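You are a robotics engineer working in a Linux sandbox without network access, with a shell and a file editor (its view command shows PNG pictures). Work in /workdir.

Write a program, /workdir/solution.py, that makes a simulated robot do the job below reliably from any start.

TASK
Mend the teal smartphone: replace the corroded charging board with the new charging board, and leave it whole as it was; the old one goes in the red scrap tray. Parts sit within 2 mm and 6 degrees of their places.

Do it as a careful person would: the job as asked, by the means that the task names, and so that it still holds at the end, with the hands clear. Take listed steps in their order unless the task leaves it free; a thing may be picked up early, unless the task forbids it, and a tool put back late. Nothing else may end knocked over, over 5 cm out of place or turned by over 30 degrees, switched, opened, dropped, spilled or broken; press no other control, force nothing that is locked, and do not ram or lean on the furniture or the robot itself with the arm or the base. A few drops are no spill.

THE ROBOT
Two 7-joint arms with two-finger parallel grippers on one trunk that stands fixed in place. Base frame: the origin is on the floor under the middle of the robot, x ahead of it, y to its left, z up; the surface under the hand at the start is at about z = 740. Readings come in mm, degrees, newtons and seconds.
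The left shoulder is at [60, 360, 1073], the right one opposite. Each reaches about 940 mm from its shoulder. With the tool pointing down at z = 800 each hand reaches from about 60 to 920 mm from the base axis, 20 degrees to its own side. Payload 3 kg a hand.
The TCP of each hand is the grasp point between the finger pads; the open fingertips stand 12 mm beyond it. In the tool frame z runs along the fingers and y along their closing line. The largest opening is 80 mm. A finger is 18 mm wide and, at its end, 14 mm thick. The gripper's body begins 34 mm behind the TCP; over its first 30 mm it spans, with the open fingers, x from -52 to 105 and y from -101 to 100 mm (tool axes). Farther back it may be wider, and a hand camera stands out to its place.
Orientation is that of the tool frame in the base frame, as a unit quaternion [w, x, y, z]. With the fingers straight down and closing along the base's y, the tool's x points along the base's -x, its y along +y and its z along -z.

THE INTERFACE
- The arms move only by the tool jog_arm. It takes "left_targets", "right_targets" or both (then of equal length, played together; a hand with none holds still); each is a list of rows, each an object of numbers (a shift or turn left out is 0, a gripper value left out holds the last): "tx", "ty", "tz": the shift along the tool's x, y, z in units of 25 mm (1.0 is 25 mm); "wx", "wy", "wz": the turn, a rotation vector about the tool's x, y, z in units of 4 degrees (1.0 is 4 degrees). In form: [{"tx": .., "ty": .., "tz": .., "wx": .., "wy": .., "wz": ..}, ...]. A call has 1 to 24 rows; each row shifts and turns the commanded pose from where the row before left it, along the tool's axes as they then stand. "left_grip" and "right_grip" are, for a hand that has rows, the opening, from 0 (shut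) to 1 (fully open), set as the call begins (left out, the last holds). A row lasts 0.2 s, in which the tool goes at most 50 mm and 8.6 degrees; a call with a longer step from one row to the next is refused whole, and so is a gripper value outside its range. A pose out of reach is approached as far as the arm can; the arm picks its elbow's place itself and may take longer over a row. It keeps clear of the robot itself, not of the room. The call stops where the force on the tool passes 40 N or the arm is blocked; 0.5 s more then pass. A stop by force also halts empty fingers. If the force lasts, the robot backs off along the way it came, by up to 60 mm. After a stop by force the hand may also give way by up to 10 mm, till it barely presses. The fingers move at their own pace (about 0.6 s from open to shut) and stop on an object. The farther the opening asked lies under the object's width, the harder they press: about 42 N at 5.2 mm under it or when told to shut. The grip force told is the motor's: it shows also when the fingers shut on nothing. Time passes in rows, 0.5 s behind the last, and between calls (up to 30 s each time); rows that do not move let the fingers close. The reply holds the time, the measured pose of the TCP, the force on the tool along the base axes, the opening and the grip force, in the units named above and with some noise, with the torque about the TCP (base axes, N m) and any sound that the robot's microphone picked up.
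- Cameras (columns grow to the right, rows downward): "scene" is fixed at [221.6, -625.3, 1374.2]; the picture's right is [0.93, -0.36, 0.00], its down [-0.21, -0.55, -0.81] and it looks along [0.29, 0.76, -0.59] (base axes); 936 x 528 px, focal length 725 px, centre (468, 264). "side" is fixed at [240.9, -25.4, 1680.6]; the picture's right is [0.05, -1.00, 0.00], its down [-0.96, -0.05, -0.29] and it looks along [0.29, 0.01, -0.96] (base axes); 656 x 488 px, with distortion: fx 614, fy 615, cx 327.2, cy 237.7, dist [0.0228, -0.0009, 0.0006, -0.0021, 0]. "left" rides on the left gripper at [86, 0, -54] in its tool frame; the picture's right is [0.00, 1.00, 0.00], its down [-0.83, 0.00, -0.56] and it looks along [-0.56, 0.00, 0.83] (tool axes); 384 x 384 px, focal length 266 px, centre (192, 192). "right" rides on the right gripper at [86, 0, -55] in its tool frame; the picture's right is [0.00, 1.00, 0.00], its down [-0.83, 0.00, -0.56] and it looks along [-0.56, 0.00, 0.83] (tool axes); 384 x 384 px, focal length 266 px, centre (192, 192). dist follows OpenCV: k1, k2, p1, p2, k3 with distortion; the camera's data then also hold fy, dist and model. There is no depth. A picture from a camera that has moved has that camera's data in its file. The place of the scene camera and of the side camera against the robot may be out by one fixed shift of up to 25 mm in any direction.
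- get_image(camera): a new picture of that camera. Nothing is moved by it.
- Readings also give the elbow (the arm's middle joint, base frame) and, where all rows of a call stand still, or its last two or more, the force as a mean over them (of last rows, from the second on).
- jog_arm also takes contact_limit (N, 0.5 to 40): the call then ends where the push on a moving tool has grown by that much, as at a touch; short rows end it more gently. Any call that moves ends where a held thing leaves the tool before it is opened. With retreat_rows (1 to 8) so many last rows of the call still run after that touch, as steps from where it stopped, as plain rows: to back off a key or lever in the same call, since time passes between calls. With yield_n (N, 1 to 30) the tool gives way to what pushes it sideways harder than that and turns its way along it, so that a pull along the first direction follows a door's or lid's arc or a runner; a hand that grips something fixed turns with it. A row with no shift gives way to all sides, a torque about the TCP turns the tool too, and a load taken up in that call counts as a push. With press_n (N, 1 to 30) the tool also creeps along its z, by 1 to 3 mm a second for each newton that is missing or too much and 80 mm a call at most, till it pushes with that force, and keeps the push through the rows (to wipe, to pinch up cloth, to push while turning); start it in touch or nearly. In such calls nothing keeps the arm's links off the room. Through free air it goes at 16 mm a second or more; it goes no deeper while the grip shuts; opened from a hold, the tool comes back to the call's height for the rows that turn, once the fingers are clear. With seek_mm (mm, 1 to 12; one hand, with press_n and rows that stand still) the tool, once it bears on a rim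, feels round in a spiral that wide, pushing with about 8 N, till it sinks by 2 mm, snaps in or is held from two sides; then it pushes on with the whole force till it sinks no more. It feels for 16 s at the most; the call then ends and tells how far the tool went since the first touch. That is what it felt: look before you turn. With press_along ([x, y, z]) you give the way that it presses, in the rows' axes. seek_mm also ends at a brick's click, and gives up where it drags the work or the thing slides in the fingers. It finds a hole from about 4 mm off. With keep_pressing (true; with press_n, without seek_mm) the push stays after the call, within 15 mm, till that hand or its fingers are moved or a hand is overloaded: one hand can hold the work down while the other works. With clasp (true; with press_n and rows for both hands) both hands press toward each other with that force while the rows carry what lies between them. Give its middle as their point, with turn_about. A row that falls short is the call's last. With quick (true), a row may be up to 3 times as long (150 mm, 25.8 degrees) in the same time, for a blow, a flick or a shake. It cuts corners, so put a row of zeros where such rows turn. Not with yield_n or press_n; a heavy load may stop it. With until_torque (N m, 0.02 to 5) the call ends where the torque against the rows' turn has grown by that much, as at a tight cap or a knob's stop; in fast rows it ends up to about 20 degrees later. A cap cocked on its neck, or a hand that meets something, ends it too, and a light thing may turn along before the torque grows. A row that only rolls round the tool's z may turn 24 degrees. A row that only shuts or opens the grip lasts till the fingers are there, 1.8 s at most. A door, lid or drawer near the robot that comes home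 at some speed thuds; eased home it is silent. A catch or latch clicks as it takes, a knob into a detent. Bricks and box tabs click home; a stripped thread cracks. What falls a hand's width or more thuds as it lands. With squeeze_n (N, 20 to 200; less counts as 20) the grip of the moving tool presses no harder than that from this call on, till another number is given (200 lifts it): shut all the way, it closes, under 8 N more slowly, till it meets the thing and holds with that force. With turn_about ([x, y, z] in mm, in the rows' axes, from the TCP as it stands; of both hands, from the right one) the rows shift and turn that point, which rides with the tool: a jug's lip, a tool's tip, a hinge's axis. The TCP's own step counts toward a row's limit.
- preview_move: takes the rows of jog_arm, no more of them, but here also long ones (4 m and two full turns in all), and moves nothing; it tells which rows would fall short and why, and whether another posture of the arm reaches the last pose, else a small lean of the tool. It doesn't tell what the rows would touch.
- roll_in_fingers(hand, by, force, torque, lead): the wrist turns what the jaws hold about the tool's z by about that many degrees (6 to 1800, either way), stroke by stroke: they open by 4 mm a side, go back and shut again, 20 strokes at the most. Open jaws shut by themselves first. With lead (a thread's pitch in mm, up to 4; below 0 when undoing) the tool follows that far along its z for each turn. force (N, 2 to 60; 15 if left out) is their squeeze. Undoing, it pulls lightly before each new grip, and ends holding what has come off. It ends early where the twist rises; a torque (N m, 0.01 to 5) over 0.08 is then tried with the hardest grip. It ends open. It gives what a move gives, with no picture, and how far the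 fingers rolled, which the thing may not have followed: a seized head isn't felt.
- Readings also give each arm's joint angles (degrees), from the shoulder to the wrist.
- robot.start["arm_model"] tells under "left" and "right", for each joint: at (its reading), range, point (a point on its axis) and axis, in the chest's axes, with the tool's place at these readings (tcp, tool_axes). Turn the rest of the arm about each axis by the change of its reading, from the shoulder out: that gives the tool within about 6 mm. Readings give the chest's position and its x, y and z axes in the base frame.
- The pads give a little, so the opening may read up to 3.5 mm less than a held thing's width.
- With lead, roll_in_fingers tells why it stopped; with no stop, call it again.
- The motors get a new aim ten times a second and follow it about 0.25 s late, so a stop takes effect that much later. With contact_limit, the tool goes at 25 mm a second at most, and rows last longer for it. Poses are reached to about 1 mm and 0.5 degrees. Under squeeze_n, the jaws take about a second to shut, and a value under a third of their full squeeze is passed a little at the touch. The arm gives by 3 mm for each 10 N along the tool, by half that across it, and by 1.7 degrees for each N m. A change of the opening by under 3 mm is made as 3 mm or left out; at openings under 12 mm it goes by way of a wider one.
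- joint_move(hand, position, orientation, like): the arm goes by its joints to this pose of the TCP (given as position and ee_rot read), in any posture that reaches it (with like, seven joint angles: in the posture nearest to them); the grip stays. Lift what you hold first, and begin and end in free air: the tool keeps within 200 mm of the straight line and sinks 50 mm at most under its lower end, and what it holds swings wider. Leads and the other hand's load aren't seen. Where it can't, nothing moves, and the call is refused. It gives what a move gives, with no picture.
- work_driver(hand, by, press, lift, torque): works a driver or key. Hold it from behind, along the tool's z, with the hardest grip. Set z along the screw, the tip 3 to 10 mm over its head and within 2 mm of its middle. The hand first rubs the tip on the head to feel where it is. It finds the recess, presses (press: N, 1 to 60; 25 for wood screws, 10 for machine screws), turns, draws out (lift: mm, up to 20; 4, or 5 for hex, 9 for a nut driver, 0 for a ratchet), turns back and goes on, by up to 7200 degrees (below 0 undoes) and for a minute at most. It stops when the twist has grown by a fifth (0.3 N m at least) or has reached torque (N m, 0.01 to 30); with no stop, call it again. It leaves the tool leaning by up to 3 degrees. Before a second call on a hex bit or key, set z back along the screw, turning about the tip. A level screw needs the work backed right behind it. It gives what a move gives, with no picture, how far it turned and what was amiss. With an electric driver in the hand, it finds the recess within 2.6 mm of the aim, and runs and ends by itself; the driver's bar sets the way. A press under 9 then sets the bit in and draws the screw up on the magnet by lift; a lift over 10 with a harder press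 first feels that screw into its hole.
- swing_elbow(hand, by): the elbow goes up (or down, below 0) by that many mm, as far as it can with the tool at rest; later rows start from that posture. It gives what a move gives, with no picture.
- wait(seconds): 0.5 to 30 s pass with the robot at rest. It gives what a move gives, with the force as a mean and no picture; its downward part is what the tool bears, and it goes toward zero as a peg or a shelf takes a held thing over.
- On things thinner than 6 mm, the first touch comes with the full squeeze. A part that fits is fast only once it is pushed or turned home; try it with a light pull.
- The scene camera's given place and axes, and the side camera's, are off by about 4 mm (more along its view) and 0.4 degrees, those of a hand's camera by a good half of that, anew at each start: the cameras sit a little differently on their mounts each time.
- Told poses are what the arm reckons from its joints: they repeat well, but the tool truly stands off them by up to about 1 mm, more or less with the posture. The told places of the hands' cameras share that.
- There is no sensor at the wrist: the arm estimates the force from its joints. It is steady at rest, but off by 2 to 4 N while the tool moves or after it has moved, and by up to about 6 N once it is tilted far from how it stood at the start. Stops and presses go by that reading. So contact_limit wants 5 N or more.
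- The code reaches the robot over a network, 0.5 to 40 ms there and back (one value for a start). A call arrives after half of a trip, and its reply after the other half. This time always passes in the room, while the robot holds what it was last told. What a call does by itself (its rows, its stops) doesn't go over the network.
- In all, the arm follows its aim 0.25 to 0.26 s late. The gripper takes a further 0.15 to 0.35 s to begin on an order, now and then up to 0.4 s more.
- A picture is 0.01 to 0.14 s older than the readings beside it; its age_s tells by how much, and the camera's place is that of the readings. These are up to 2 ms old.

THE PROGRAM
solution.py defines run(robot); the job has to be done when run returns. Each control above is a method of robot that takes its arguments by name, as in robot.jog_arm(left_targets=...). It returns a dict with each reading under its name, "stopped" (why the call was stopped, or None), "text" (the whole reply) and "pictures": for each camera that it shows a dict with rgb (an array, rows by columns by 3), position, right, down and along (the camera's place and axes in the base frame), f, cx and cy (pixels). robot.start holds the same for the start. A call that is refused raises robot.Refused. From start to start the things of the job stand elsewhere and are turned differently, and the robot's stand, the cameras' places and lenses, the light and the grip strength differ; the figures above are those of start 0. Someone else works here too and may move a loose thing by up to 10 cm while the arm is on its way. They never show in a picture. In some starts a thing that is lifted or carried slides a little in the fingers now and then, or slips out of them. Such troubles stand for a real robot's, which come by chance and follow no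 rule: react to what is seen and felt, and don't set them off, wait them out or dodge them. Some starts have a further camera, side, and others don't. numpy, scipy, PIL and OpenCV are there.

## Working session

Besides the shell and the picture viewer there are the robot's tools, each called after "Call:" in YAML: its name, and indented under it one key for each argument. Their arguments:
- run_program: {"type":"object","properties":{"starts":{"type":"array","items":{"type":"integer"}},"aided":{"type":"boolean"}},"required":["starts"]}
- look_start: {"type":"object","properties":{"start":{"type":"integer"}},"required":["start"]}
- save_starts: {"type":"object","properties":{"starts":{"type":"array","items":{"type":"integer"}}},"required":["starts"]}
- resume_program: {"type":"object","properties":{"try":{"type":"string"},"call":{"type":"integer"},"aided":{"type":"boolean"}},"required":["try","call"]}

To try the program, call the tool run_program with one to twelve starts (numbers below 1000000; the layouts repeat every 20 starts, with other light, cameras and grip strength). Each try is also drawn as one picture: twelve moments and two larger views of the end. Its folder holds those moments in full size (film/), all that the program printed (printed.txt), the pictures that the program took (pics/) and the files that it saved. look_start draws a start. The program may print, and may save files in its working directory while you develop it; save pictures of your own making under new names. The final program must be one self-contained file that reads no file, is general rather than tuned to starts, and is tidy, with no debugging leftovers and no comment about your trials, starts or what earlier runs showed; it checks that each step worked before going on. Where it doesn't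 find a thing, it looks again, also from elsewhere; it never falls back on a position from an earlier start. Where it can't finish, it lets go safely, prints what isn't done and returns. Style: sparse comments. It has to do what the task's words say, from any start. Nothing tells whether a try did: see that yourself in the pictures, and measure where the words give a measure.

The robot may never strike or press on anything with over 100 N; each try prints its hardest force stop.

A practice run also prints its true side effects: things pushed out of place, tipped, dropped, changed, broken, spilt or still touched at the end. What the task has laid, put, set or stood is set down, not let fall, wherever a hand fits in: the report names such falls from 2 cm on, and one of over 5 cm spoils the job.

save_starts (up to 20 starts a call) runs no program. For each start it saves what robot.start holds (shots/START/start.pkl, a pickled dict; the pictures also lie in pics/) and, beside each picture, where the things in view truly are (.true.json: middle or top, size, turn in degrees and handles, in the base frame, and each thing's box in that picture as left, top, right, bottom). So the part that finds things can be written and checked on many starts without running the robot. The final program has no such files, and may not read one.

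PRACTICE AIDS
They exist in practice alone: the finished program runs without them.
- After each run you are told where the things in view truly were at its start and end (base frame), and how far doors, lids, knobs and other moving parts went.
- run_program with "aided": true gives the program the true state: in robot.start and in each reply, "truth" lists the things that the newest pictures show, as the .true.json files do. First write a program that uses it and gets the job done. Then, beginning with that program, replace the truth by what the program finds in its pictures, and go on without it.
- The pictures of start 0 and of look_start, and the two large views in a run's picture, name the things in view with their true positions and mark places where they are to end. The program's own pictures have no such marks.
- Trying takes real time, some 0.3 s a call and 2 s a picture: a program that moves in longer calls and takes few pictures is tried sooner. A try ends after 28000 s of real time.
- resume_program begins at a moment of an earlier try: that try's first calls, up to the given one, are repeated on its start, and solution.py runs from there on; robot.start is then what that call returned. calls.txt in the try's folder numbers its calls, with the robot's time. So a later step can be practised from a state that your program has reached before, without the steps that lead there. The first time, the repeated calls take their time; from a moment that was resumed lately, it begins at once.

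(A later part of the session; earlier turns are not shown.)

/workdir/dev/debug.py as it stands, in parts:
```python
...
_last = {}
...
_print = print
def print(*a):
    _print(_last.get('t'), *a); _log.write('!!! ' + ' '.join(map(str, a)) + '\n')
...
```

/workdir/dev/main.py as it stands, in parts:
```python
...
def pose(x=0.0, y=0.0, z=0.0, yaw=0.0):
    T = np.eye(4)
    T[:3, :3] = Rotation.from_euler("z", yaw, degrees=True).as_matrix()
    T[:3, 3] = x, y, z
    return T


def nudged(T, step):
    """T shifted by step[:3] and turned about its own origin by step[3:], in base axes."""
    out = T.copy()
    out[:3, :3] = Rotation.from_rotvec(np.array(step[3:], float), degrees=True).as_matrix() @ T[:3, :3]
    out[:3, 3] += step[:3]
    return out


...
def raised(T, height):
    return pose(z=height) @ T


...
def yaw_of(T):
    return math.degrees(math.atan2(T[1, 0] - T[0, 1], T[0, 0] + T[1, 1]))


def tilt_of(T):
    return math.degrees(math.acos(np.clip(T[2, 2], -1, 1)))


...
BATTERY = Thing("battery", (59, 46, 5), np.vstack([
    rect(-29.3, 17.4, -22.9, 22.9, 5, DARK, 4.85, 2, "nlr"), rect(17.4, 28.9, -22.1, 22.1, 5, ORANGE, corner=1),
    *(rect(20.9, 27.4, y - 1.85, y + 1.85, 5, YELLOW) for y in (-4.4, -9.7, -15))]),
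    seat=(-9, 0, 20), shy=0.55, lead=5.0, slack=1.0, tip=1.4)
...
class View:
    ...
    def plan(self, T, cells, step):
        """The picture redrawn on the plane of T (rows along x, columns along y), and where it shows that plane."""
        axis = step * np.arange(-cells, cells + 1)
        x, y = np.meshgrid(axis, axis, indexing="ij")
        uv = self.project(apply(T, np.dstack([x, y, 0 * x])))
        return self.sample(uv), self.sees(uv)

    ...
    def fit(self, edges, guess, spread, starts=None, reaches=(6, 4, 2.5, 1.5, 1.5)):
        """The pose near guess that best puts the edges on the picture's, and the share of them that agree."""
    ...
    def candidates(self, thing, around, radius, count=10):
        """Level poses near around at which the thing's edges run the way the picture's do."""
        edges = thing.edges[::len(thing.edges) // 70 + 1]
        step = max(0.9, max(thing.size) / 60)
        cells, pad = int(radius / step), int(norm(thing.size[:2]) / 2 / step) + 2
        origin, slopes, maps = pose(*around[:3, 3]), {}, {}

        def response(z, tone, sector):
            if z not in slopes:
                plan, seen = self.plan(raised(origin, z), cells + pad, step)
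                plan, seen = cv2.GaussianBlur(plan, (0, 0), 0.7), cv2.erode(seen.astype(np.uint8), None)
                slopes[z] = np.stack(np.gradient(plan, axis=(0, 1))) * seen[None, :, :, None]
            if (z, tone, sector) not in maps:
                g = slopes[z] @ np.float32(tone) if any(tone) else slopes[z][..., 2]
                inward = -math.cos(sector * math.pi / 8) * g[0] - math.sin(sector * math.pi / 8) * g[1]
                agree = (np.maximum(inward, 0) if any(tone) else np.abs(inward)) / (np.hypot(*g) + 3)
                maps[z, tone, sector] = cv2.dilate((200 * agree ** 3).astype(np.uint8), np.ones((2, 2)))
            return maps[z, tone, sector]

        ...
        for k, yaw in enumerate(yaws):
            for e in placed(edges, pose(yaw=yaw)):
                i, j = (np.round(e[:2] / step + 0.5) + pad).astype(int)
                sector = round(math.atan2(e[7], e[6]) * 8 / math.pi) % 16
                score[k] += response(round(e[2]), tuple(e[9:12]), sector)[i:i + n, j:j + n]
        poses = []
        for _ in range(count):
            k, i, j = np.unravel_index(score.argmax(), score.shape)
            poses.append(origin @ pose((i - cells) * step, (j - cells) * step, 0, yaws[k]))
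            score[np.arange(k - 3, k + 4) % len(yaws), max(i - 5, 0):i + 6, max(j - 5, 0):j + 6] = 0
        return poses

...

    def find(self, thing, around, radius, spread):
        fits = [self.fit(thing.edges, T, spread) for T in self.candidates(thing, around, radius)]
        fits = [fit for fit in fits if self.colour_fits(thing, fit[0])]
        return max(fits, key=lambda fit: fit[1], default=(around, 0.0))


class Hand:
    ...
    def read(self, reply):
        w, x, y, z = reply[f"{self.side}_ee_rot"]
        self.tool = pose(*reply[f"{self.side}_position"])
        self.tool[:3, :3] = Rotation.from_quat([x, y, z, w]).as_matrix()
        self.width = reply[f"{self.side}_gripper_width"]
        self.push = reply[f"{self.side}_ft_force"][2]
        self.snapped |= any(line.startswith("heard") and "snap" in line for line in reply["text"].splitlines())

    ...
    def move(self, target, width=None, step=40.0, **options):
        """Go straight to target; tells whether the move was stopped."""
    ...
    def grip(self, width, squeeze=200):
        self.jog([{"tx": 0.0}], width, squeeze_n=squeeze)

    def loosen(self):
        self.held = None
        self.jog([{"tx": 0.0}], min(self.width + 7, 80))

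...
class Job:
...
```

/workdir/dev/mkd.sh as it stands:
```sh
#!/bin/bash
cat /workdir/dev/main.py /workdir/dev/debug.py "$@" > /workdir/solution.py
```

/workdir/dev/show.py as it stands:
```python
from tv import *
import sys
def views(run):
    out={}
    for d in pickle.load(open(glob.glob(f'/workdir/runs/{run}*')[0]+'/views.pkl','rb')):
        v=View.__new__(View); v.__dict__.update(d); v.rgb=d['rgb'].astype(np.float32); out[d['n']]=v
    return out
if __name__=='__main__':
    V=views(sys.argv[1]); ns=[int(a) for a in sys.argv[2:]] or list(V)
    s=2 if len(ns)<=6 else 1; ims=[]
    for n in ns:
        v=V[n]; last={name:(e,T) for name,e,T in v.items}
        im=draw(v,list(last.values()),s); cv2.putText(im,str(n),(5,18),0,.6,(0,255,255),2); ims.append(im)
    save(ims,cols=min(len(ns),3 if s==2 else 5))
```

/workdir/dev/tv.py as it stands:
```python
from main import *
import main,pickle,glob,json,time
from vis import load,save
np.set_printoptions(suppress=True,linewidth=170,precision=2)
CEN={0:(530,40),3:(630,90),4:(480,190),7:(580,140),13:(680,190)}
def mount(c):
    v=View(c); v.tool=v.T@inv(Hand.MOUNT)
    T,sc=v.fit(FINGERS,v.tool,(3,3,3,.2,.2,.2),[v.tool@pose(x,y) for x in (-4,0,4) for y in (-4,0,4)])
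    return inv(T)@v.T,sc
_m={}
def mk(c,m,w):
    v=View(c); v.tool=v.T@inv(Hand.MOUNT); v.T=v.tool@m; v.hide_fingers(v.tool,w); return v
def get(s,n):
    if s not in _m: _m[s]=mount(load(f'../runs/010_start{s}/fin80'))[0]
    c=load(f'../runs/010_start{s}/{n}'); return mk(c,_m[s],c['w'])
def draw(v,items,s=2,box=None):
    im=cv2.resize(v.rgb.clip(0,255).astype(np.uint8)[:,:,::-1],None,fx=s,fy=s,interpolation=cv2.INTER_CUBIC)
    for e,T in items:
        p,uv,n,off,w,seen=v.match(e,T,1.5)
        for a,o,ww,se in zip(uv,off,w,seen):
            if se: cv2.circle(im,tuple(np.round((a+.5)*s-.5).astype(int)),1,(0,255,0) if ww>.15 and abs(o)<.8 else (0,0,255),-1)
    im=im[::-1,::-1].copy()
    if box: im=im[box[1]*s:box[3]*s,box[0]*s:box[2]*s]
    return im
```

```bash
cd /workdir/dev; sed -n 16,50p ../runs/022_start44/log.txt | cut -c1-130; echo; grep -n -B8 -A22 "slipped" ../runs/022_start57/log.txt | cut -c1-130; echo; grep -B6 -A12 "slipped" ../runs/022_start47/log.txt | cut -c1-130
```

```text
23.2 #23 free_spot housing [] -> (489.6,301.9,746.5 y-0.1 t0.0) 
      pic11 fit phone [(479.7,190.3,746.2 y-0.2 t0.0) 0.58] d=[ 0.34  0.32 -0.32 -0.02 -0.04 -0.04]
25.7 #26 settle (479.7,190.3,786.2 y-0.2 t0.0) 0.60 -> None err=[-0.3  -0.03 -0.29  0.    0.11  0.29]
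27.4 #27 lower 778.21 0.60 -> -0.21 F=1.3
29.1    ['heard: pop'] stopped=None z=778.0 F=[-0.7, 2.0, 1.3] w=59.1
29.1 #28 grip 0 200 -> None w=59.1 z=778.0
30.6    ['heard: snap'] stopped=None z=790.4 F=[0.1, 0.9, -10.3] w=59.1
33.2    [] stopped=stopped in row 9 (left hand): the force on the tool changed by as much as was asked; the commanded pose now lie
33.2 #30 lower 778.21 -> -0.11 F=-8.4
34.0    [] stopped=stopped in row 1 (left hand): the force on the tool passed its limit at 40 N (the readings are from after the s
!!! the housing does not come loose; trying again
36.0 #33 recover  -> None 
      pic12 find scrap tray [(511.1,3.9,745.4 y7.6 t0.1) 0.99]
38.3 #35 locate scrap tray -> (511.1,3.9,745.4 y7.6 t0.0) 
      pic13 find phone [(479.2,190.1,746.6 y-0.0 t0.1) 0.67]
40.7 #37 locate phone -> (479.2,190.1,746.6 y-0.0 t0.0) 
      pic14 find housing [(479.6,190.1,764.5 y0.1 t0.3) 0.98]
      pic14 fit housing [(479.6,190.1,764.4 y0.1 t0.4) 0.98] d=[ 0.01  0.01 -0.01 -0.02 -0.01 -0.01]
42.2 #39 locate housing -> (479.6,190.1,764.5 y0.1 t0.0) 
44.6 #41 free_spot housing [] -> (491.3,302.1,746.6 y-0.0 t0.0) 
      pic16 find housing [(479.5,190.2,764.4 y0.1 t0.4) 0.97]
      pic16 fit housing [(479.5,190.2,764.4 y0.1 t0.4) 0.97] d=[ 0.01 -0.   -0.02 -0.   -0.03  0.02]
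46.1 #43 locate housing (479.2,190.1,764.6 y-0.0 t0.0) -> (479.5,190.2,764.4 y0.1 t0.0) 
46.1 #43 make_room housing (479.5,190.2,764.4 y0.1 t0.0) -> False 
47.1 #44 settle (479.5,190.2,786.4 y0.1 t0.0) 0.60 -> None err=[-0.2  -0.04 -0.45 -0.23 -0.   -0.06]
48.8 #45 lower 778.45 0.60 -> -0.15 F=1.8
50.5 #46 grip 0 200 -> None w=59.1 z=778.4
54.1 #48 lower 778.45 -> 0.15 F=-10.0
!!! the housing does not come loose; trying again
57.5 #51 recover  -> None 
      pic17 find scrap tray [(511.7,3.9,745.1 y7.6 t0.1) 0.98]
59.8 #53 locate scrap tray -> (511.7,3.9,745.1 y7.6 t0.0) 
      pic18 find phone [(479.4,188.0,746.9 y0.1 t0.1) 0.62]
62.1 #55 locate phone -> (479.4,188.0,746.9 y0.1 t0.0) 
      pic19 find housing [(479.7,188.4,764.6 y0.2 t0.3) 0.98]

32-46.1 #43 set_aside housing -> None 
33-48.0 #45 free_spot battery [] -> (441.3,239.2,747.1 y0.0 t0.0) 
34-      pic17 fit phone [(579.6,190.2,746.2 y0.1 t0.0) 0.89] d=[ 0.23  0.92 -0.29  0.02 -0.03  0.05]
35-53.4 #50 settle (570.6,190.2,787.6 y0.1 t0.0) 0.60 -> None err=[ 0.17 -0.02  0.31  0.    0.    0.18]
36-55.1 #51 lower 779.61 0.60 -> 0.09 F=-0.1
37-56.7 #52 grip 0 200 -> None w=44.9 z=779.7
38-58.2 #53 pick battery (570.3,189.3,766.5 y0.0 t0.0) -> None 
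39-60.5    [] stopped=stopped in row 5 (left hand): the held thing left the tool; the commanded pose is now the measured one z=793
40:!!! the battery slipped out; trying again
41-62.3 #57 recover  -> None 
42-      pic18 find scrap tray [(605.6,-55.5,745.5 y-89.9 t0.0) 0.92]
43-64.5 #59 locate scrap tray -> (605.6,-55.5,745.5 y-89.9 t0.0) 
44-      pic19 find phone [(579.8,190.7,745.6 y-179.9 t0.0) 0.82]
45-66.5 #61 locate phone -> (579.8,190.7,745.6 y0.1 t0.0) 
46-      pic20 find battery [(577.5,186.9,769.6 y0.1 t0.3) 0.57]
47-      pic20 fit battery [(577.5,186.9,769.6 y0.1 t0.4) 0.58] d=[-0.01  0.01  0.02  0.24 -0.03  0.08]
48-      pic21 find battery [(499.7,215.7,750.1 y-3.8 t0.1) 0.70]
49-      pic22 find battery [(509.1,210.4,747.4 y170.4 t1.4) 0.50]
50-      pic22 fit battery [(510.9,209.7,745.7 y169.5 t4.7) 0.60] d=[ 1.78 -0.67 -1.73 -3.34 -0.31 -0.96]
51-      pic21 find battery [(498.6,215.5,755.2 y-3.4 t0.1) 0.64]
52-      pic23 find battery [(516.5,215.0,757.9 y-0.1 t0.6) 0.42]
53-      pic23 fit battery [(515.9,215.1,758.1 y0.1 t3.6) 0.47] d=[-0.64  0.04  0.19  3.14  0.55  0.22]
54-      pic24 find battery [(496.0,215.8,753.8 y-5.4 t0.0) 0.77]
55-      pic25 find battery [(517.3,215.0,757.4 y-0.7 t0.9) 0.44]
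56-      pic25 fit battery [(516.8,215.0,757.6 y-0.6 t2.9) 0.50] d=[-0.47  0.05  0.15  2.13 -0.13  0.14]
57-      pic24 find battery [(494.7,215.0,765.3 y-4.4 t0.1) 0.84]
58-      pic26 find battery [(501.8,213.8,766.9 y-5.0 t0.2) 0.51]
59-      pic26 fit battery [(497.0,212.7,771.8 y0.3 t5.2) 0.59] d=[-4.76 -1.13  4.88  3.63  3.58  5.29]
60-      pic27 find battery [(501.5,215.4,757.2 y-2.0 t0.2) 0.69]
61-      pic28 find battery [(523.0,208.3,758.3 y-91.9 t1.2) 0.43]
62-      pic28 fit battery [(521.7,208.1,759.4 y-89.0 t4.7) 0.56] d=[-1.34 -0.22  1.15  3.48  1.07  2.91]

      pic14 fit phone [(579.6,140.7,746.2 y0.2 t0.1) 0.80] d=[ 0.26  0.27 -1.1   0.   -0.14  0.02]
45.7 #45 settle (570.6,140.6,787.6 y0.2 t0.0) 0.60 -> None err=[ 0.02 -0.27 -0.54 -0.    0.23 -0.12]
47.4 #46 lower 779.56 0.60 -> 0.24 F=0.5
49.1 #47 grip 0 200 -> None w=45.0 z=779.8
50.6 #48 pick battery (570.4,140.4,767.3 y0.2 t0.0) -> None 
53.3    [] stopped=stopped in row 7 (left hand): the held thing left the tool; the commanded pose is now the measured one z=794.5 
!!! the battery slipped out; trying again
55.2 #52 recover  -> None 
      pic15 find scrap tray [(615.5,9.2,745.1 y20.3 t0.0) 0.99]
57.1 #54 locate scrap tray -> (615.5,9.2,745.1 y20.3 t0.0) 
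      pic16 find phone [(580.7,141.3,746.9 y-179.8 t0.0) 0.83]
58.6 #56 locate phone -> (580.7,141.3,746.9 y0.2 t0.0) 
      pic17 find battery [(577.8,137.4,770.1 y0.3 t0.5) 0.58]
      pic17 fit battery [(577.8,137.4,770.2 y0.4 t0.8) 0.60] d=[ 0.02  0.01  0.03  0.39 -0.12  0.12]
      pic18 find battery [(460.9,182.9,745.9 y0.7 t0.2) 1.00]
      pic19 find battery [(461.7,183.1,746.1 y0.7 t0.3) 1.00]
      pic19 fit battery [(461.6,183.1,746.1 y0.7 t0.4) 0.99] d=[-0.03  0.01  0.04 -0.01  0.07 -0.02]
      pic19 fit battery [(461.6,183.1,746.2 y0.7 t0.1) 0.99] d=[-0.07  0.01 -0.76 -0.    0.12 -0.01]
63.6 #62 locate battery -> (461.6,183.1,746.2 y0.7 t0.0) 
```

```bash
cd /workdir/dev; python3 show.py 022_start57 20 21 22 23 24 26; cp ../pics/z.png ../pics/z1.png; python3 show.py 022_start44 5 11 13; sed -n 28,33p ../runs/022_start44/calls.txt
```

```text
28 29.1 s jog_arm
29 30.6 s jog_arm
30 33.2 s jog_arm
31 34.0 s jog_arm
32 34.9 s jog_arm
33 36.0 s jog_arm
```

View /workdir/pics/z1.png

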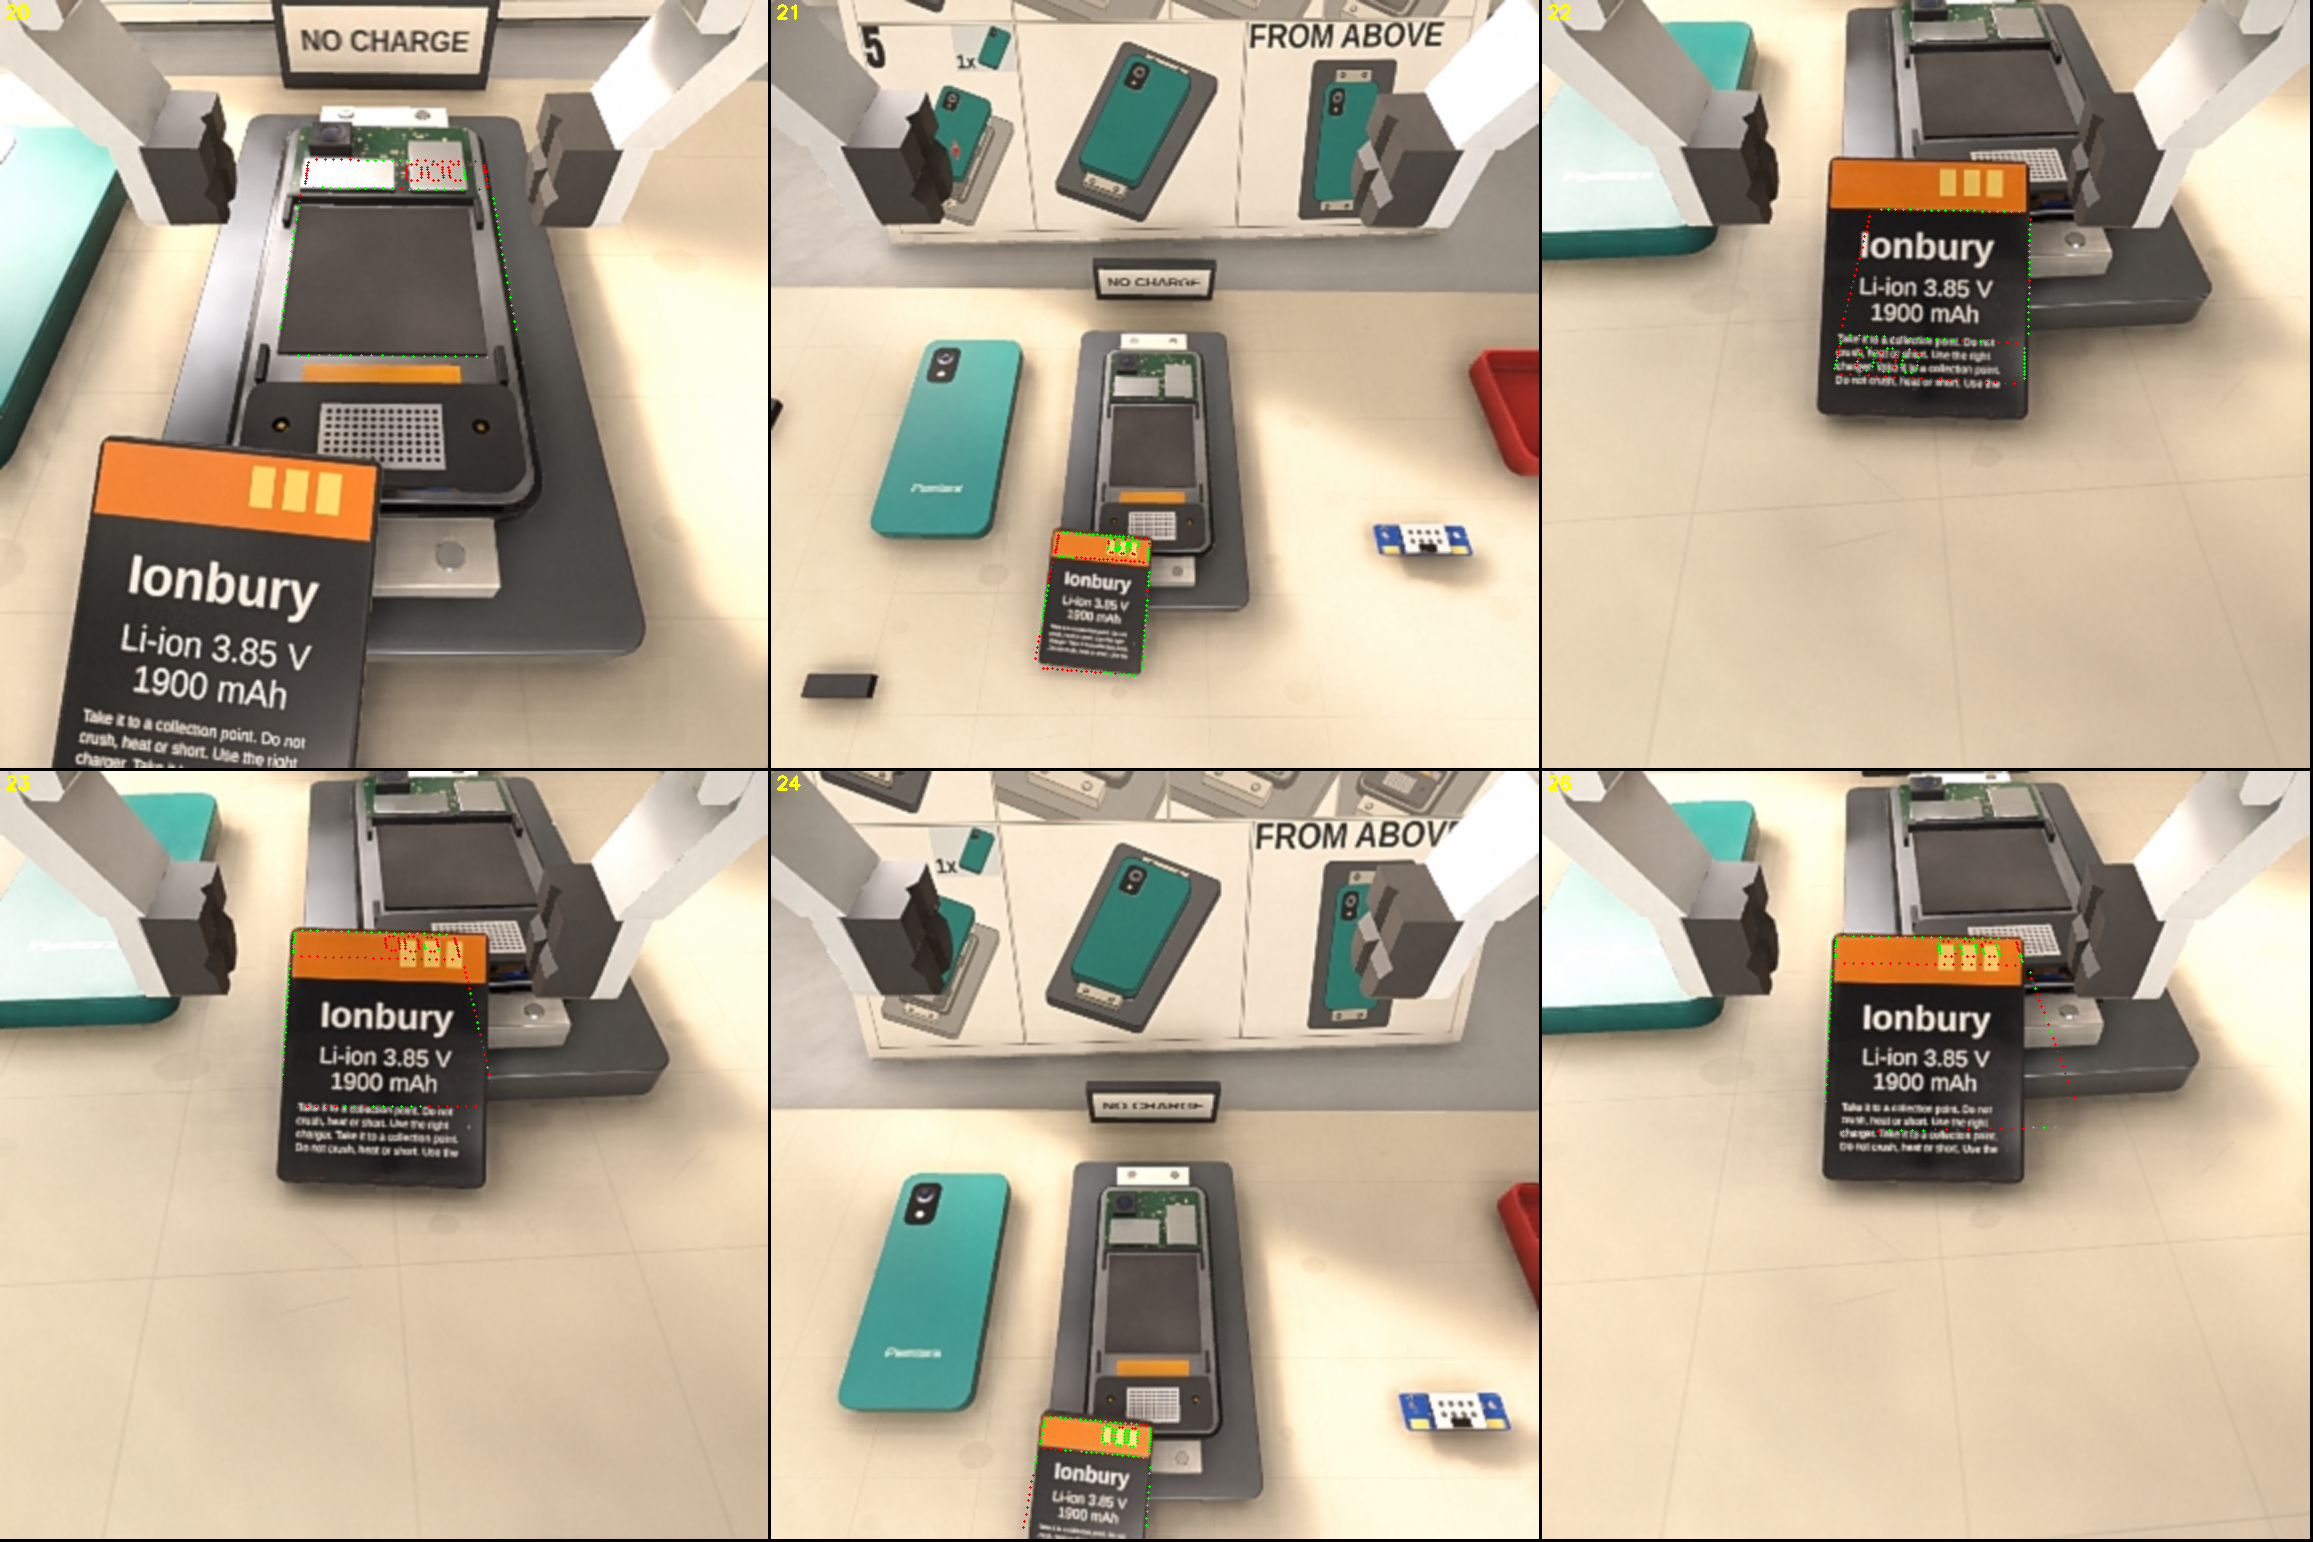

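View /workdir/pics/z.png

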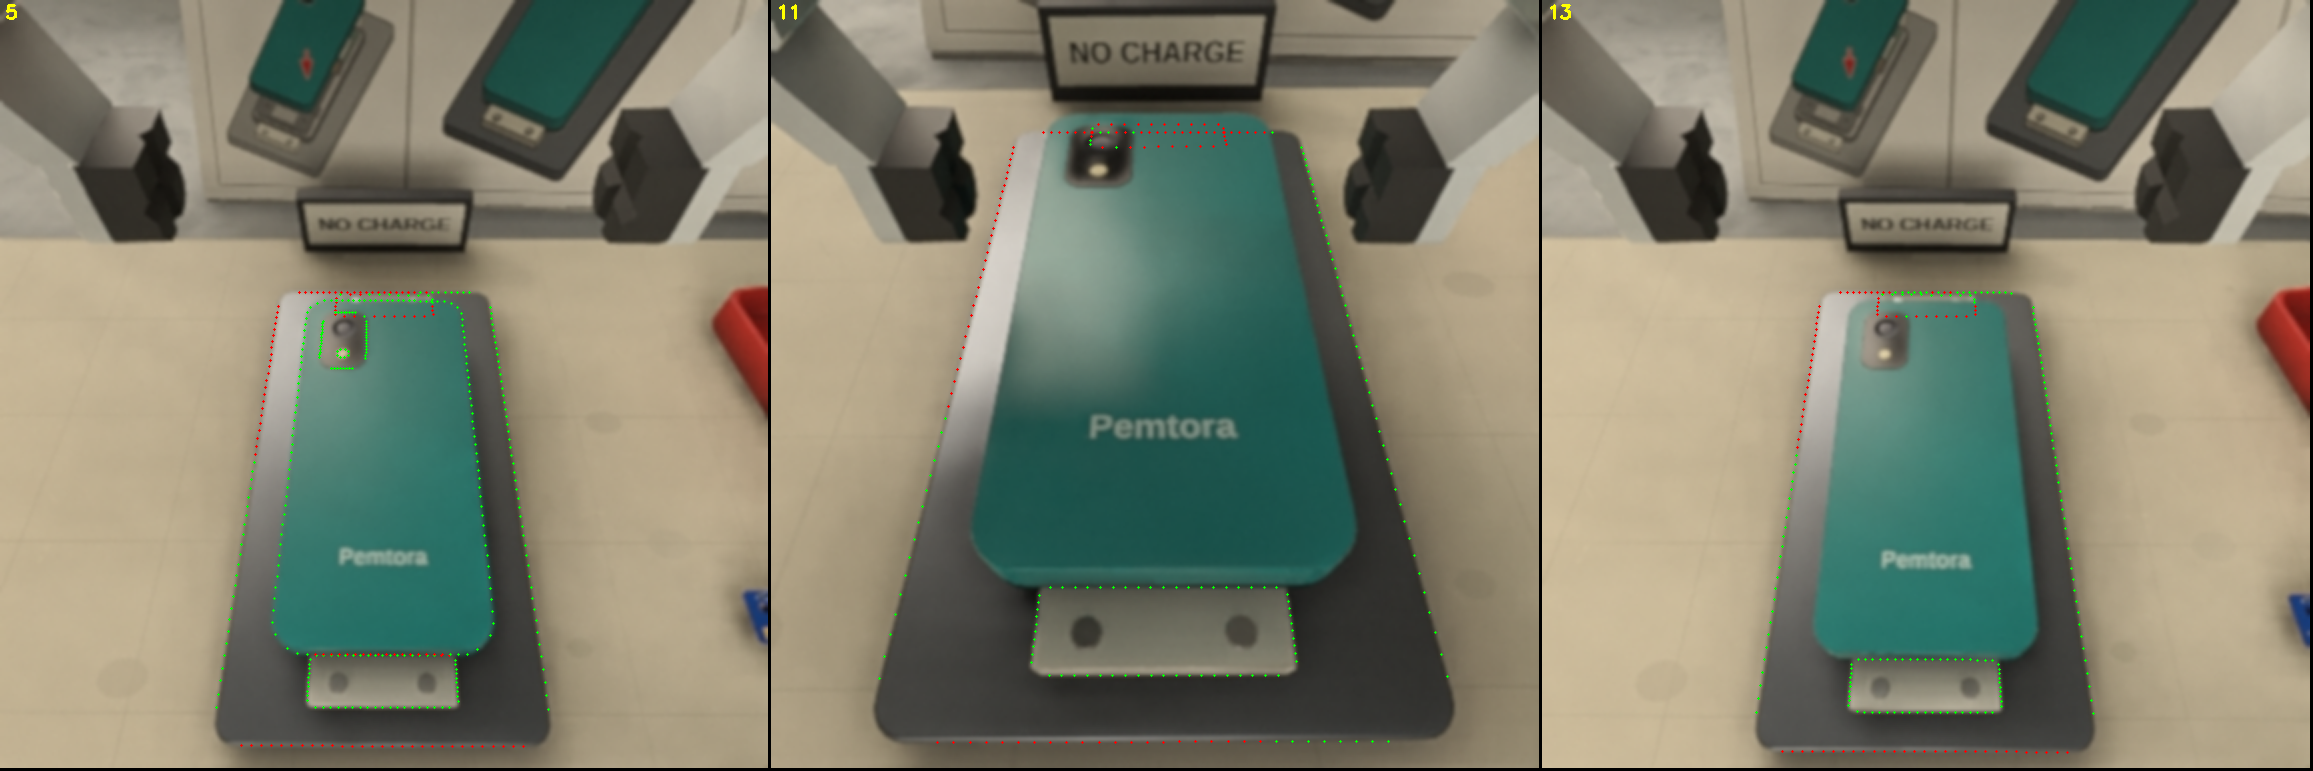

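```bash
cd /workdir; for d in runs/020_* runs/022_*; do echo -n "$(basename $d) "; grep -A1 "heard: pop" $d/log.txt | grep -v '^--' | awk '/heard/{match($0,/z=[0-9.]+/); printf "%s ", substr($0,RSTART,RLENGTH); next} {printf "%s %s | ", $3, $4}'; echo; done; grep -n "pop\|snap\|loose" runs/022_start44/log.txt | cut -c1-100; grep -n "lower 778" runs/022_start44/log.txt | cut -c1-80
```

```text
020_start25 z=790.7 pick housing | z=779.8 grip 0 | 
020_start41 z=789.4 pick housing | z=790.3 pick speaker | 
020_start42 z=790.9 pick housing | z=790.1 pick speaker | 
020_start45 z=789.5 pick housing | z=790.8 pick speaker | 
020_start46 z=789.9 pick housing | z=778.9 grip 0 | 
020_start49 z=790.6 pick housing | z=791.0 pick speaker | 
020_start51 z=790.6 pick housing | z=779.2 grip 0 | 
020_start52 z=790.1 pick housing | z=790.9 pick speaker | 
022_start41 z=790.3 pick housing | z=789.8 pick speaker | 
022_start43 z=790.5 pick housing | z=789.7 pick speaker | 
022_start44 z=778.0 grip 0 | 
022_start47 z=791.3 pick housing | z=790.6 pick speaker | 
022_start48 z=778.2 grip 0 | z=778.2 grip 0 | 
022_start50 z=788.4 pick housing | z=778.5 grip 0 | 
022_start53 z=791.4 pick housing | z=791.7 pick speaker | 
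022_start54 z=787.6 pick housing | z=789.7 pick speaker | 
022_start55 z=790.7 pick housing | z=790.4 pick speaker | 
022_start56 z=791.0 pick housing | z=780.5 grip 0 | 
022_start57 z=790.0 pick housing | 
022_start58 z=778.4 grip 0 | z=779.1 grip 0 | 
20:29.1    ['heard: pop'] stopped=None z=778.0 F=[-0.7, 2.0, 1.3] w=59.1
22:30.6    ['heard: snap'] stopped=None z=790.4 F=[0.1, 0.9, -10.3] w=59.1
26:!!! the housing does not come loose; trying again
44:!!! the housing does not come loose; trying again
62:!!! the housing does not come loose; trying again
80:!!! the housing does not come loose; trying again
98:!!! the housing does not come loose; trying again
116:!!! the housing does not come loose; trying again
134:!!! the housing does not come loose; trying again
152:!!! the housing does not come loose; trying again
19:27.4 #27 lower 778.21 0.60 -> -0.21 F=1.3
24:33.2 #30 lower 778.21 -> -0.11 F=-8.4
41:48.8 #45 lower 778.45 0.60 -> -0.15 F=1.8
43:54.1 #48 lower 778.45 -> 0.15 F=-10.0
59:69.5 #63 lower 778.59 0.60 -> -0.39 F=1.9
61:74.8 #66 lower 778.59 -> 0.11 F=-11.8
77:88.9 #82 lower 778.54 0.60 -> 0.16 F=0.8
79:94.4 #85 lower 778.54 -> 0.36 F=-11.0
95:109.2 #100 lower 778.39 0.60 -> -0.39 F=2.3
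97:114.7 #103 lower 778.39 -> -0.09 F=-10.0
113:133.6 #122 lower 778.46 0.60 -> -0.16 F=0.8
115:139.2 #125 lower 778.46 -> 0.34 F=-9.8
131:157.4 #144 lower 778.33 0.60 -> -0.43 F=1.0
133:162.8 #147 lower 778.33 -> 0.07 F=-10.9
149:176.3 #162 lower 778.68 0.60 -> 0.02 F=0.1
151:181.8 #165 lower 778.68 -> 0.02 F=-9.6
```

```bash
cd /workdir; cat > dev/x3.py <<'EOF'

def _x(robot):
    job = Job(robot); h = job.hand
    h.grip(0, 20); _print('grip', h.width, h.push, _last.get('sounds'))
    h.grip(0, 200); _print('grip', h.width, h.push, _last.get('sounds'))
    for i in range(10):
        h.move(raised(h.aim, 0.7)); _print(i, h.tool[2, 3], h.push, _last.get('sounds'))
_run = _x
EOF
bash dev/mkd.sh dev/x3.py
```

```text
(no output)
```

Call:
resume_program:
  try: "022_start44"
  call: 27

```text
start 44: the program ran to its end; ended at 37 s after 12 calls; force stops 0; side effects: mend housing is still touched; picture: runs/023_start44/film.png
truly, at the start (base frame, mm): new charging board middle [430.0, 55.0, 755.0], turned -90.0 degrees; teal housing middle [480.0, 190.0, 768.0], turned -90.0 degrees; mend scrap top [511.0, 4.0, 750.0], turned 8.0 degrees; red scrap tray middle [511.0, 4.0, 756.0], turned 8.0 degrees; smartphone leaflet middle [732.0, 75.0, 873.0], turned -92.0 degrees; clamped smartphone middle [480.0, 190.0, 758.0], turned -90.0 degrees; cream job board middle [450.0, 190.0, 759.0], turned -90.0 degrees
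truly, at the end (base frame, mm): new charging board middle [430.0, 55.0, 755.0], turned -90.0 degrees; teal housing middle [479.0, 190.0, 775.0], turned -90.0 degrees; mend scrap top [511.0, 4.0, 750.0], turned 8.0 degrees; clamped smartphone middle [480.0, 190.0, 758.0], turned -90.0 degrees; cream job board middle [450.0, 190.0, 759.0], turned -90.0 degrees; red scrap tray middle [511.0, 4.0, 756.0], turned 8.0 degrees; smartphone leaflet middle [732.0, 75.0, 873.0], turned -92.0 degrees
grip 59.4 1.1 None
grip 59.1 1.3 None
0 778.2 1.3 None
1 778.2 -1.7 None
2 779.6 0.6 ['pop']
3 780.6 0.6 ['pop']
4 780.6 0.5 ['pop']
5 781.7 0.5 ['pop']
6 782.6 0.2 ['pop']
7 783.5 -0.3 ['pop']
8 783.4 -0.1 ['pop']
9 784.6 -0.4 ['pop']
sounds ['pop']
```

```bash
cd /workdir; cat > dev/x3.py <<'EOF'

def _x(robot):
    job = Job(robot); h = job.hand
    base = h.aim
    def rep(n):
        _print(n, h.tool[:3, 3], h.push, h.width, _last.get('sounds'))
        return _last.get('sounds')
    for name, step in (('yaw', (0, 0, 0, 0, 0, 3)), ('yaw', (0, 0, 0, 0, 0, -3)), ('pitch', (0, 0, 2, 0, 3, 0)), ('roll', (0, 0, 2, 3, 0, 0)), ('up10', (0, 0, 10, 0, 0, 0)), ('up20', (0, 0, 20, 0, 0, 0))):
        h.move(nudged(base, step))
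        if rep(name): return
        h.move(base, step=2); rep('back')
_run = _x
EOF
bash dev/mkd.sh dev/x3.py
```

```text
(no output)
```

Call:
resume_program:
  try: "022_start44"
  call: 46

```text
start 44: the program ran to its end; ended at 62 s after 12 calls; force stops 1, the hardest at 40 N; side effects: mend housing is still touched; picture: runs/024_start44/film.png
truly, at the start (base frame, mm): new charging board middle [430.0, 55.0, 755.0], turned -90.0 degrees; teal housing middle [480.0, 190.0, 768.0], turned -90.0 degrees; mend scrap top [511.0, 4.0, 750.0], turned 8.0 degrees; red scrap tray middle [511.0, 4.0, 756.0], turned 8.0 degrees; smartphone leaflet middle [732.0, 75.0, 873.0], turned -92.0 degrees; clamped smartphone middle [480.0, 190.0, 758.0], turned -90.0 degrees; cream job board middle [450.0, 190.0, 759.0], turned -90.0 degrees
truly, at the end (base frame, mm): new charging board middle [430.0, 55.0, 755.0], turned -90.0 degrees; teal housing middle [480.0, 190.0, 768.0], turned -90.0 degrees; mend scrap top [511.0, 4.0, 750.0], turned 8.0 degrees; clamped smartphone middle [480.0, 190.0, 758.0], turned -90.0 degrees; cream job board middle [450.0, 190.0, 759.0], turned -90.0 degrees; red scrap tray middle [511.0, 4.0, 756.0], turned 8.0 degrees; smartphone leaflet middle [732.0, 75.0, 873.0], turned -92.0 degrees
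yaw [479.8 190.3 778.2] 2.0 59.4 None
back [479.7 190.2 778.2] 2.1 59.1 None
yaw [480.  190.7 778.1] 1.6 59.1 None
back [480.  190.6 778.1] 1.7 59.1 None
pitch [480.1 190.  778.2] -4.2 59.4 None
back [479.8 190.1 778.2] 1.6 59.4 None
roll [479.7 189.2 779.3] -0.9 59.1 None
back [479.5 190.4 778.2] 0.3 59.1 None
up10 [479.5 190.5 783. ] -13.7 59.1 None
back [479.4 190.6 778.3] -10.4 59.1 None
up20 [479.8 190.8 797.6] -13.4 59.1 None
back [480.  190.2 778.3] -10.2 59.1 None
sounds None
```

```bash
cd /workdir; cat > dev/x3.py <<'EOF'

def _x(robot):
    job = Job(robot); h = job.hand
    h.grip(0, 200); _print('grip', h.width, h.push, _last.get('sounds'))
    for i in range(3):
        r = robot.wait(seconds=0.5); h.read(r); _print(r['left_ft_force'], r['left_ft_torque'], r['left_gripper_force'], h.tool[:3, 3], _last.get('sounds'))
    for i in range(6):
        h.move(raised(h.aim, 0.7)); _print(i, h.tool[2, 3], h.push, _last.get('sounds'))
_run = _x
EOF
bash dev/mkd.sh dev/x3.py
```

```text
(no output)
```

Call:
resume_program:
  try: "022_start44"
  call: 27

```text
start 44: the program ran to its end; ended at 36 s after 10 calls; force stops 0; side effects: mend housing is still touched; picture: runs/025_start44/film.png
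truly, at the start (base frame, mm): new charging board middle [430.0, 55.0, 755.0], turned -90.0 degrees; teal housing middle [480.0, 190.0, 768.0], turned -90.0 degrees; mend scrap top [511.0, 4.0, 750.0], turned 8.0 degrees; red scrap tray middle [511.0, 4.0, 756.0], turned 8.0 degrees; smartphone leaflet middle [732.0, 75.0, 873.0], turned -92.0 degrees; clamped smartphone middle [480.0, 190.0, 758.0], turned -90.0 degrees; cream job board middle [450.0, 190.0, 759.0], turned -90.0 degrees
truly, at the end (base frame, mm): new charging board middle [430.0, 55.0, 755.0], turned -90.0 degrees; teal housing middle [479.0, 191.0, 768.0], turned -90.0 degrees; mend scrap top [511.0, 4.0, 750.0], turned 8.0 degrees; clamped smartphone middle [479.0, 191.0, 758.0], turned -90.0 degrees; cream job board middle [450.0, 190.0, 759.0], turned -90.0 degrees; red scrap tray middle [511.0, 4.0, 756.0], turned 8.0 degrees; smartphone leaflet middle [732.0, 75.0, 873.0], turned -92.0 degrees
grip 59.1 1.3 ['pop']
[-0.3, 2.0, 1.5] [-0.06, -0.09, 0.16] 33.2 [480.4 190.4 778.1] ['pop']
[-0.4, 1.7, 1.4] [-0.04, -0.1, 0.15] 32.4 [480.4 190.4 778.1] ['pop']
[-0.4, 1.9, 1.4] [-0.07, -0.09, 0.15] 32.5 [480.4 190.4 778.1] ['pop']
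0 778.1 1.5 ['pop']
1 778.1 -1.8 ['pop', 'snap']
2 778.2 -4.3 ['pop', 'snap']
3 778.2 -5.4 ['pop', 'snap']
4 778.2 -8.6 ['pop', 'snap']
5 778.4 -11.1 ['pop', 'snap']
sounds ['pop', 'snap']
```

```bash
cd /workdir; cat > dev/x3.py <<'EOF'

def _x(robot):
    job = Job(robot); h = job.hand
    h.grip(0, 200); _print('grip', h.width, h.push, _last.get('sounds'))
    h.move(raised(h.aim, 12), step=6); _print(h.tool[2, 3], h.push, _last.get('sounds'))
_run = _x
EOF
bash dev/mkd.sh dev/x3.py
```

```text
(no output)
```

Call:
resume_program:
  try: "022_start44"
  call: 27

```text
start 44: the program ran to its end; ended at 30 s after 2 calls; force stops 0; side effects: mend housing is still touched; picture: runs/026_start44/film.png
truly, at the start (base frame, mm): new charging board middle [430.0, 55.0, 755.0], turned -90.0 degrees; teal housing middle [480.0, 190.0, 768.0], turned -90.0 degrees; mend scrap top [511.0, 4.0, 750.0], turned 8.0 degrees; red scrap tray middle [511.0, 4.0, 756.0], turned 8.0 degrees; smartphone leaflet middle [732.0, 75.0, 873.0], turned -92.0 degrees; clamped smartphone middle [480.0, 190.0, 758.0], turned -90.0 degrees; cream job board middle [450.0, 190.0, 759.0], turned -90.0 degrees
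truly, at the end (base frame, mm): new charging board middle [430.0, 55.0, 755.0], turned -90.0 degrees; teal housing middle [480.0, 190.0, 780.0], turned -90.0 degrees; mend scrap top [511.0, 4.0, 750.0], turned 8.0 degrees; clamped smartphone middle [480.0, 190.0, 769.0], turned -90.0 degrees; cream job board middle [450.0, 190.0, 759.0], turned -90.0 degrees; red scrap tray middle [511.0, 4.0, 756.0], turned 8.0 degrees; smartphone leaflet middle [732.0, 75.0, 873.0], turned -92.0 degrees
grip 59.1 1.3 ['pop']
789.6 -10.8 ['pop', 'snap']
sounds ['pop', 'snap']
```

```bash
cd /workdir; cat > dev/x3.py <<'EOF'

def _x(robot):
    job = Job(robot); h = job.hand
    h.grip(0, 200); _print('grip', h.width, h.push, _last.get('sounds'))
    h.loosen(); _print('loosen', h.width, h.push, _last.get('sounds'))
    h.grip(0, 20); _print('grip', h.width, h.push, _last.get('sounds'))
    h.move(raised(h.aim, 12), step=2.5); _print(h.tool[2, 3], h.push, _last.get('sounds'))
_run = _x
EOF
bash dev/mkd.sh dev/x3.py
```

```text
(no output)
```

Call:
resume_program:
  try: "022_start44"
  call: 27

```text
start 44: the program ran to its end; ended at 33 s after 4 calls; force stops 0; side effects: mend housing is still touched; picture: runs/027_start44/film.png
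truly, at the start (base frame, mm): new charging board middle [430.0, 55.0, 755.0], turned -90.0 degrees; teal housing middle [480.0, 190.0, 768.0], turned -90.0 degrees; mend scrap top [511.0, 4.0, 750.0], turned 8.0 degrees; red scrap tray middle [511.0, 4.0, 756.0], turned 8.0 degrees; smartphone leaflet middle [732.0, 75.0, 873.0], turned -92.0 degrees; clamped smartphone middle [480.0, 190.0, 758.0], turned -90.0 degrees; cream job board middle [450.0, 190.0, 759.0], turned -90.0 degrees
truly, at the end (base frame, mm): new charging board middle [430.0, 55.0, 755.0], turned -90.0 degrees; teal housing middle [479.0, 190.0, 780.0], turned -90.0 degrees; mend scrap top [511.0, 4.0, 750.0], turned 8.0 degrees; clamped smartphone middle [479.0, 190.0, 770.0], turned -90.0 degrees; cream job board middle [450.0, 190.0, 759.0], turned -90.0 degrees; red scrap tray middle [511.0, 4.0, 756.0], turned 8.0 degrees; smartphone leaflet middle [732.0, 75.0, 873.0], turned -92.0 degrees
grip 59.1 1.3 ['pop']
loosen 66.3 1.2 ['pop', 'snap']
grip 59.4 1.4 ['pop', 'snap']
790.2 -12.8 ['pop', 'snap']
sounds ['pop', 'snap']
```

```bash
cd /workdir; python3 - <<'EOF'
p='dev/main.py'; s=open(p).read()
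def rep(a,b,n=1):
    global s
    assert s.count(a)==n,(s.count(a),a)
    s=s.replace(a,b)
rep('''"""Level poses near around at which the thing's edges run the way the picture's do."""''','''"""Poses in the plane of around at which the thing's edges run the way the picture's do."""''')
rep("origin, slopes, maps = pose(*around[:3, 3]), {}, {}","slopes, maps = {}, {}")
rep("self.plan(raised(origin, z), cells + pad, step)","self.plan(around @ pose(z=z), cells + pad, step)")
rep("poses.append(origin @ pose(","poses.append(around @ pose(")
rep("""    def find(self, thing, around, radius, spread):
        fits = [self.fit(thing.edges, T, spread) for T in self.candidates(thing, around, radius)]""","""    def find(self, thing, around, radius, spread, count=10):
        fits = [self.fit(thing.edges, T, spread) for T in self.candidates(thing, around, radius, count)]""")
open(p,'w').write(s)
EOF
cd dev; cat > t6.py <<'EOF'
from show import *
def sh(T): return f"({T[0,3]:.1f},{T[1,3]:.1f},{T[2,3]:.1f} y{yaw_of(T):.1f} n=({T[0,2]:.2f},{T[1,2]:.2f}) t{tilt_of(T):.1f})"
def leans(T, tilts, n=6):
    return [nudged(T,(0,0,0,t*math.cos(a),t*math.sin(a),0)) for t in tilts for a in np.arange(n)*2*math.pi/n]
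if __name__=='__main__':
    V=views('022_start57'); W=(5,5,10,15,15,5)
    for n in (21,24,27,20,22,23,26):
        v=V[n]; t=time.time()
        g=pose(500,215,756)
        T,s=v.find(BATTERY,g,45,(5,5,10,1,1,5)); t1=time.time()-t
        T2,s2=v.fit(BATTERY.edges,T,W,leans(T,(15,30))); t2=time.time()-t
        T3,s3=max((v.find(BATTERY,P,45,W,2) for P in leans(g,(15,30,45))),key=lambda r:r[1]); t3=time.time()-t
        print(n,sh(T),f'{s:.2f} {t1:.1f}s|',sh(T2),f'{s2:.2f} {t2:.1f}s|',sh(T3),f'{s3:.2f} {t3:.1f}s')
EOF
python3 t6.py
```

```text
21 (499.6,215.7,750.9 y-3.8 n=(-0.00,-0.00) t0.0) 0.69 0.1s| (499.1,215.3,757.5 y-5.4 n=(-0.47,0.04) t28.0) 0.98 0.1s| (498.9,215.2,758.1 y-5.9 n=(-0.47,0.07) t28.2) 0.98 1.3s
24 (494.9,215.2,763.6 y-4.5 n=(-0.00,0.00) t0.0) 0.85 0.1s| (498.5,214.6,759.7 y-5.3 n=(-0.41,0.06) t24.5) 0.99 0.1s| (499.0,214.6,759.4 y-5.5 n=(-0.44,0.06) t26.7) 0.99 1.3s
27 (492.6,215.3,771.1 y-4.0 n=(-0.01,-0.00) t0.5) 0.74 0.1s| (499.5,215.3,758.9 y-5.0 n=(-0.40,0.05) t23.6) 0.99 0.1s| (500.1,215.3,758.1 y-5.5 n=(-0.42,0.07) t25.4) 0.99 1.4s
20 (493.6,215.0,771.7 y-5.3 n=(-0.01,-0.00) t0.3) 0.66 0.1s| (497.4,214.9,762.3 y-5.4 n=(-0.33,0.04) t19.5) 0.87 0.1s| (499.5,214.8,759.3 y-5.5 n=(-0.47,0.05) t28.3) 0.99 1.4s
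22 (495.5,215.0,759.7 y169.1 n=(0.01,0.00) t0.6) 0.42 0.1s| (498.5,213.6,758.1 y169.2 n=(0.18,0.16) t13.7) 0.44 0.1s| (500.0,214.3,760.1 y-5.4 n=(-0.46,0.04) t27.5) 0.99 1.4s
23 (493.7,216.2,750.6 y-3.2 n=(0.00,0.00) t0.3) 0.43 0.1s| (491.1,215.9,755.4 y0.4 n=(0.03,-0.18) t10.6) 0.45 0.1s| (499.6,214.7,759.3 y-5.4 n=(-0.46,0.04) t27.4) 0.98 1.4s
26 (524.0,208.8,756.8 y-91.8 n=(-0.01,-0.03) t1.6) 0.48 0.1s| (522.3,208.4,759.5 y-88.9 n=(0.13,-0.02) t7.4) 0.52 0.1s| (499.7,214.8,759.2 y-5.4 n=(-0.46,0.04) t27.4) 0.98 1.4s
```

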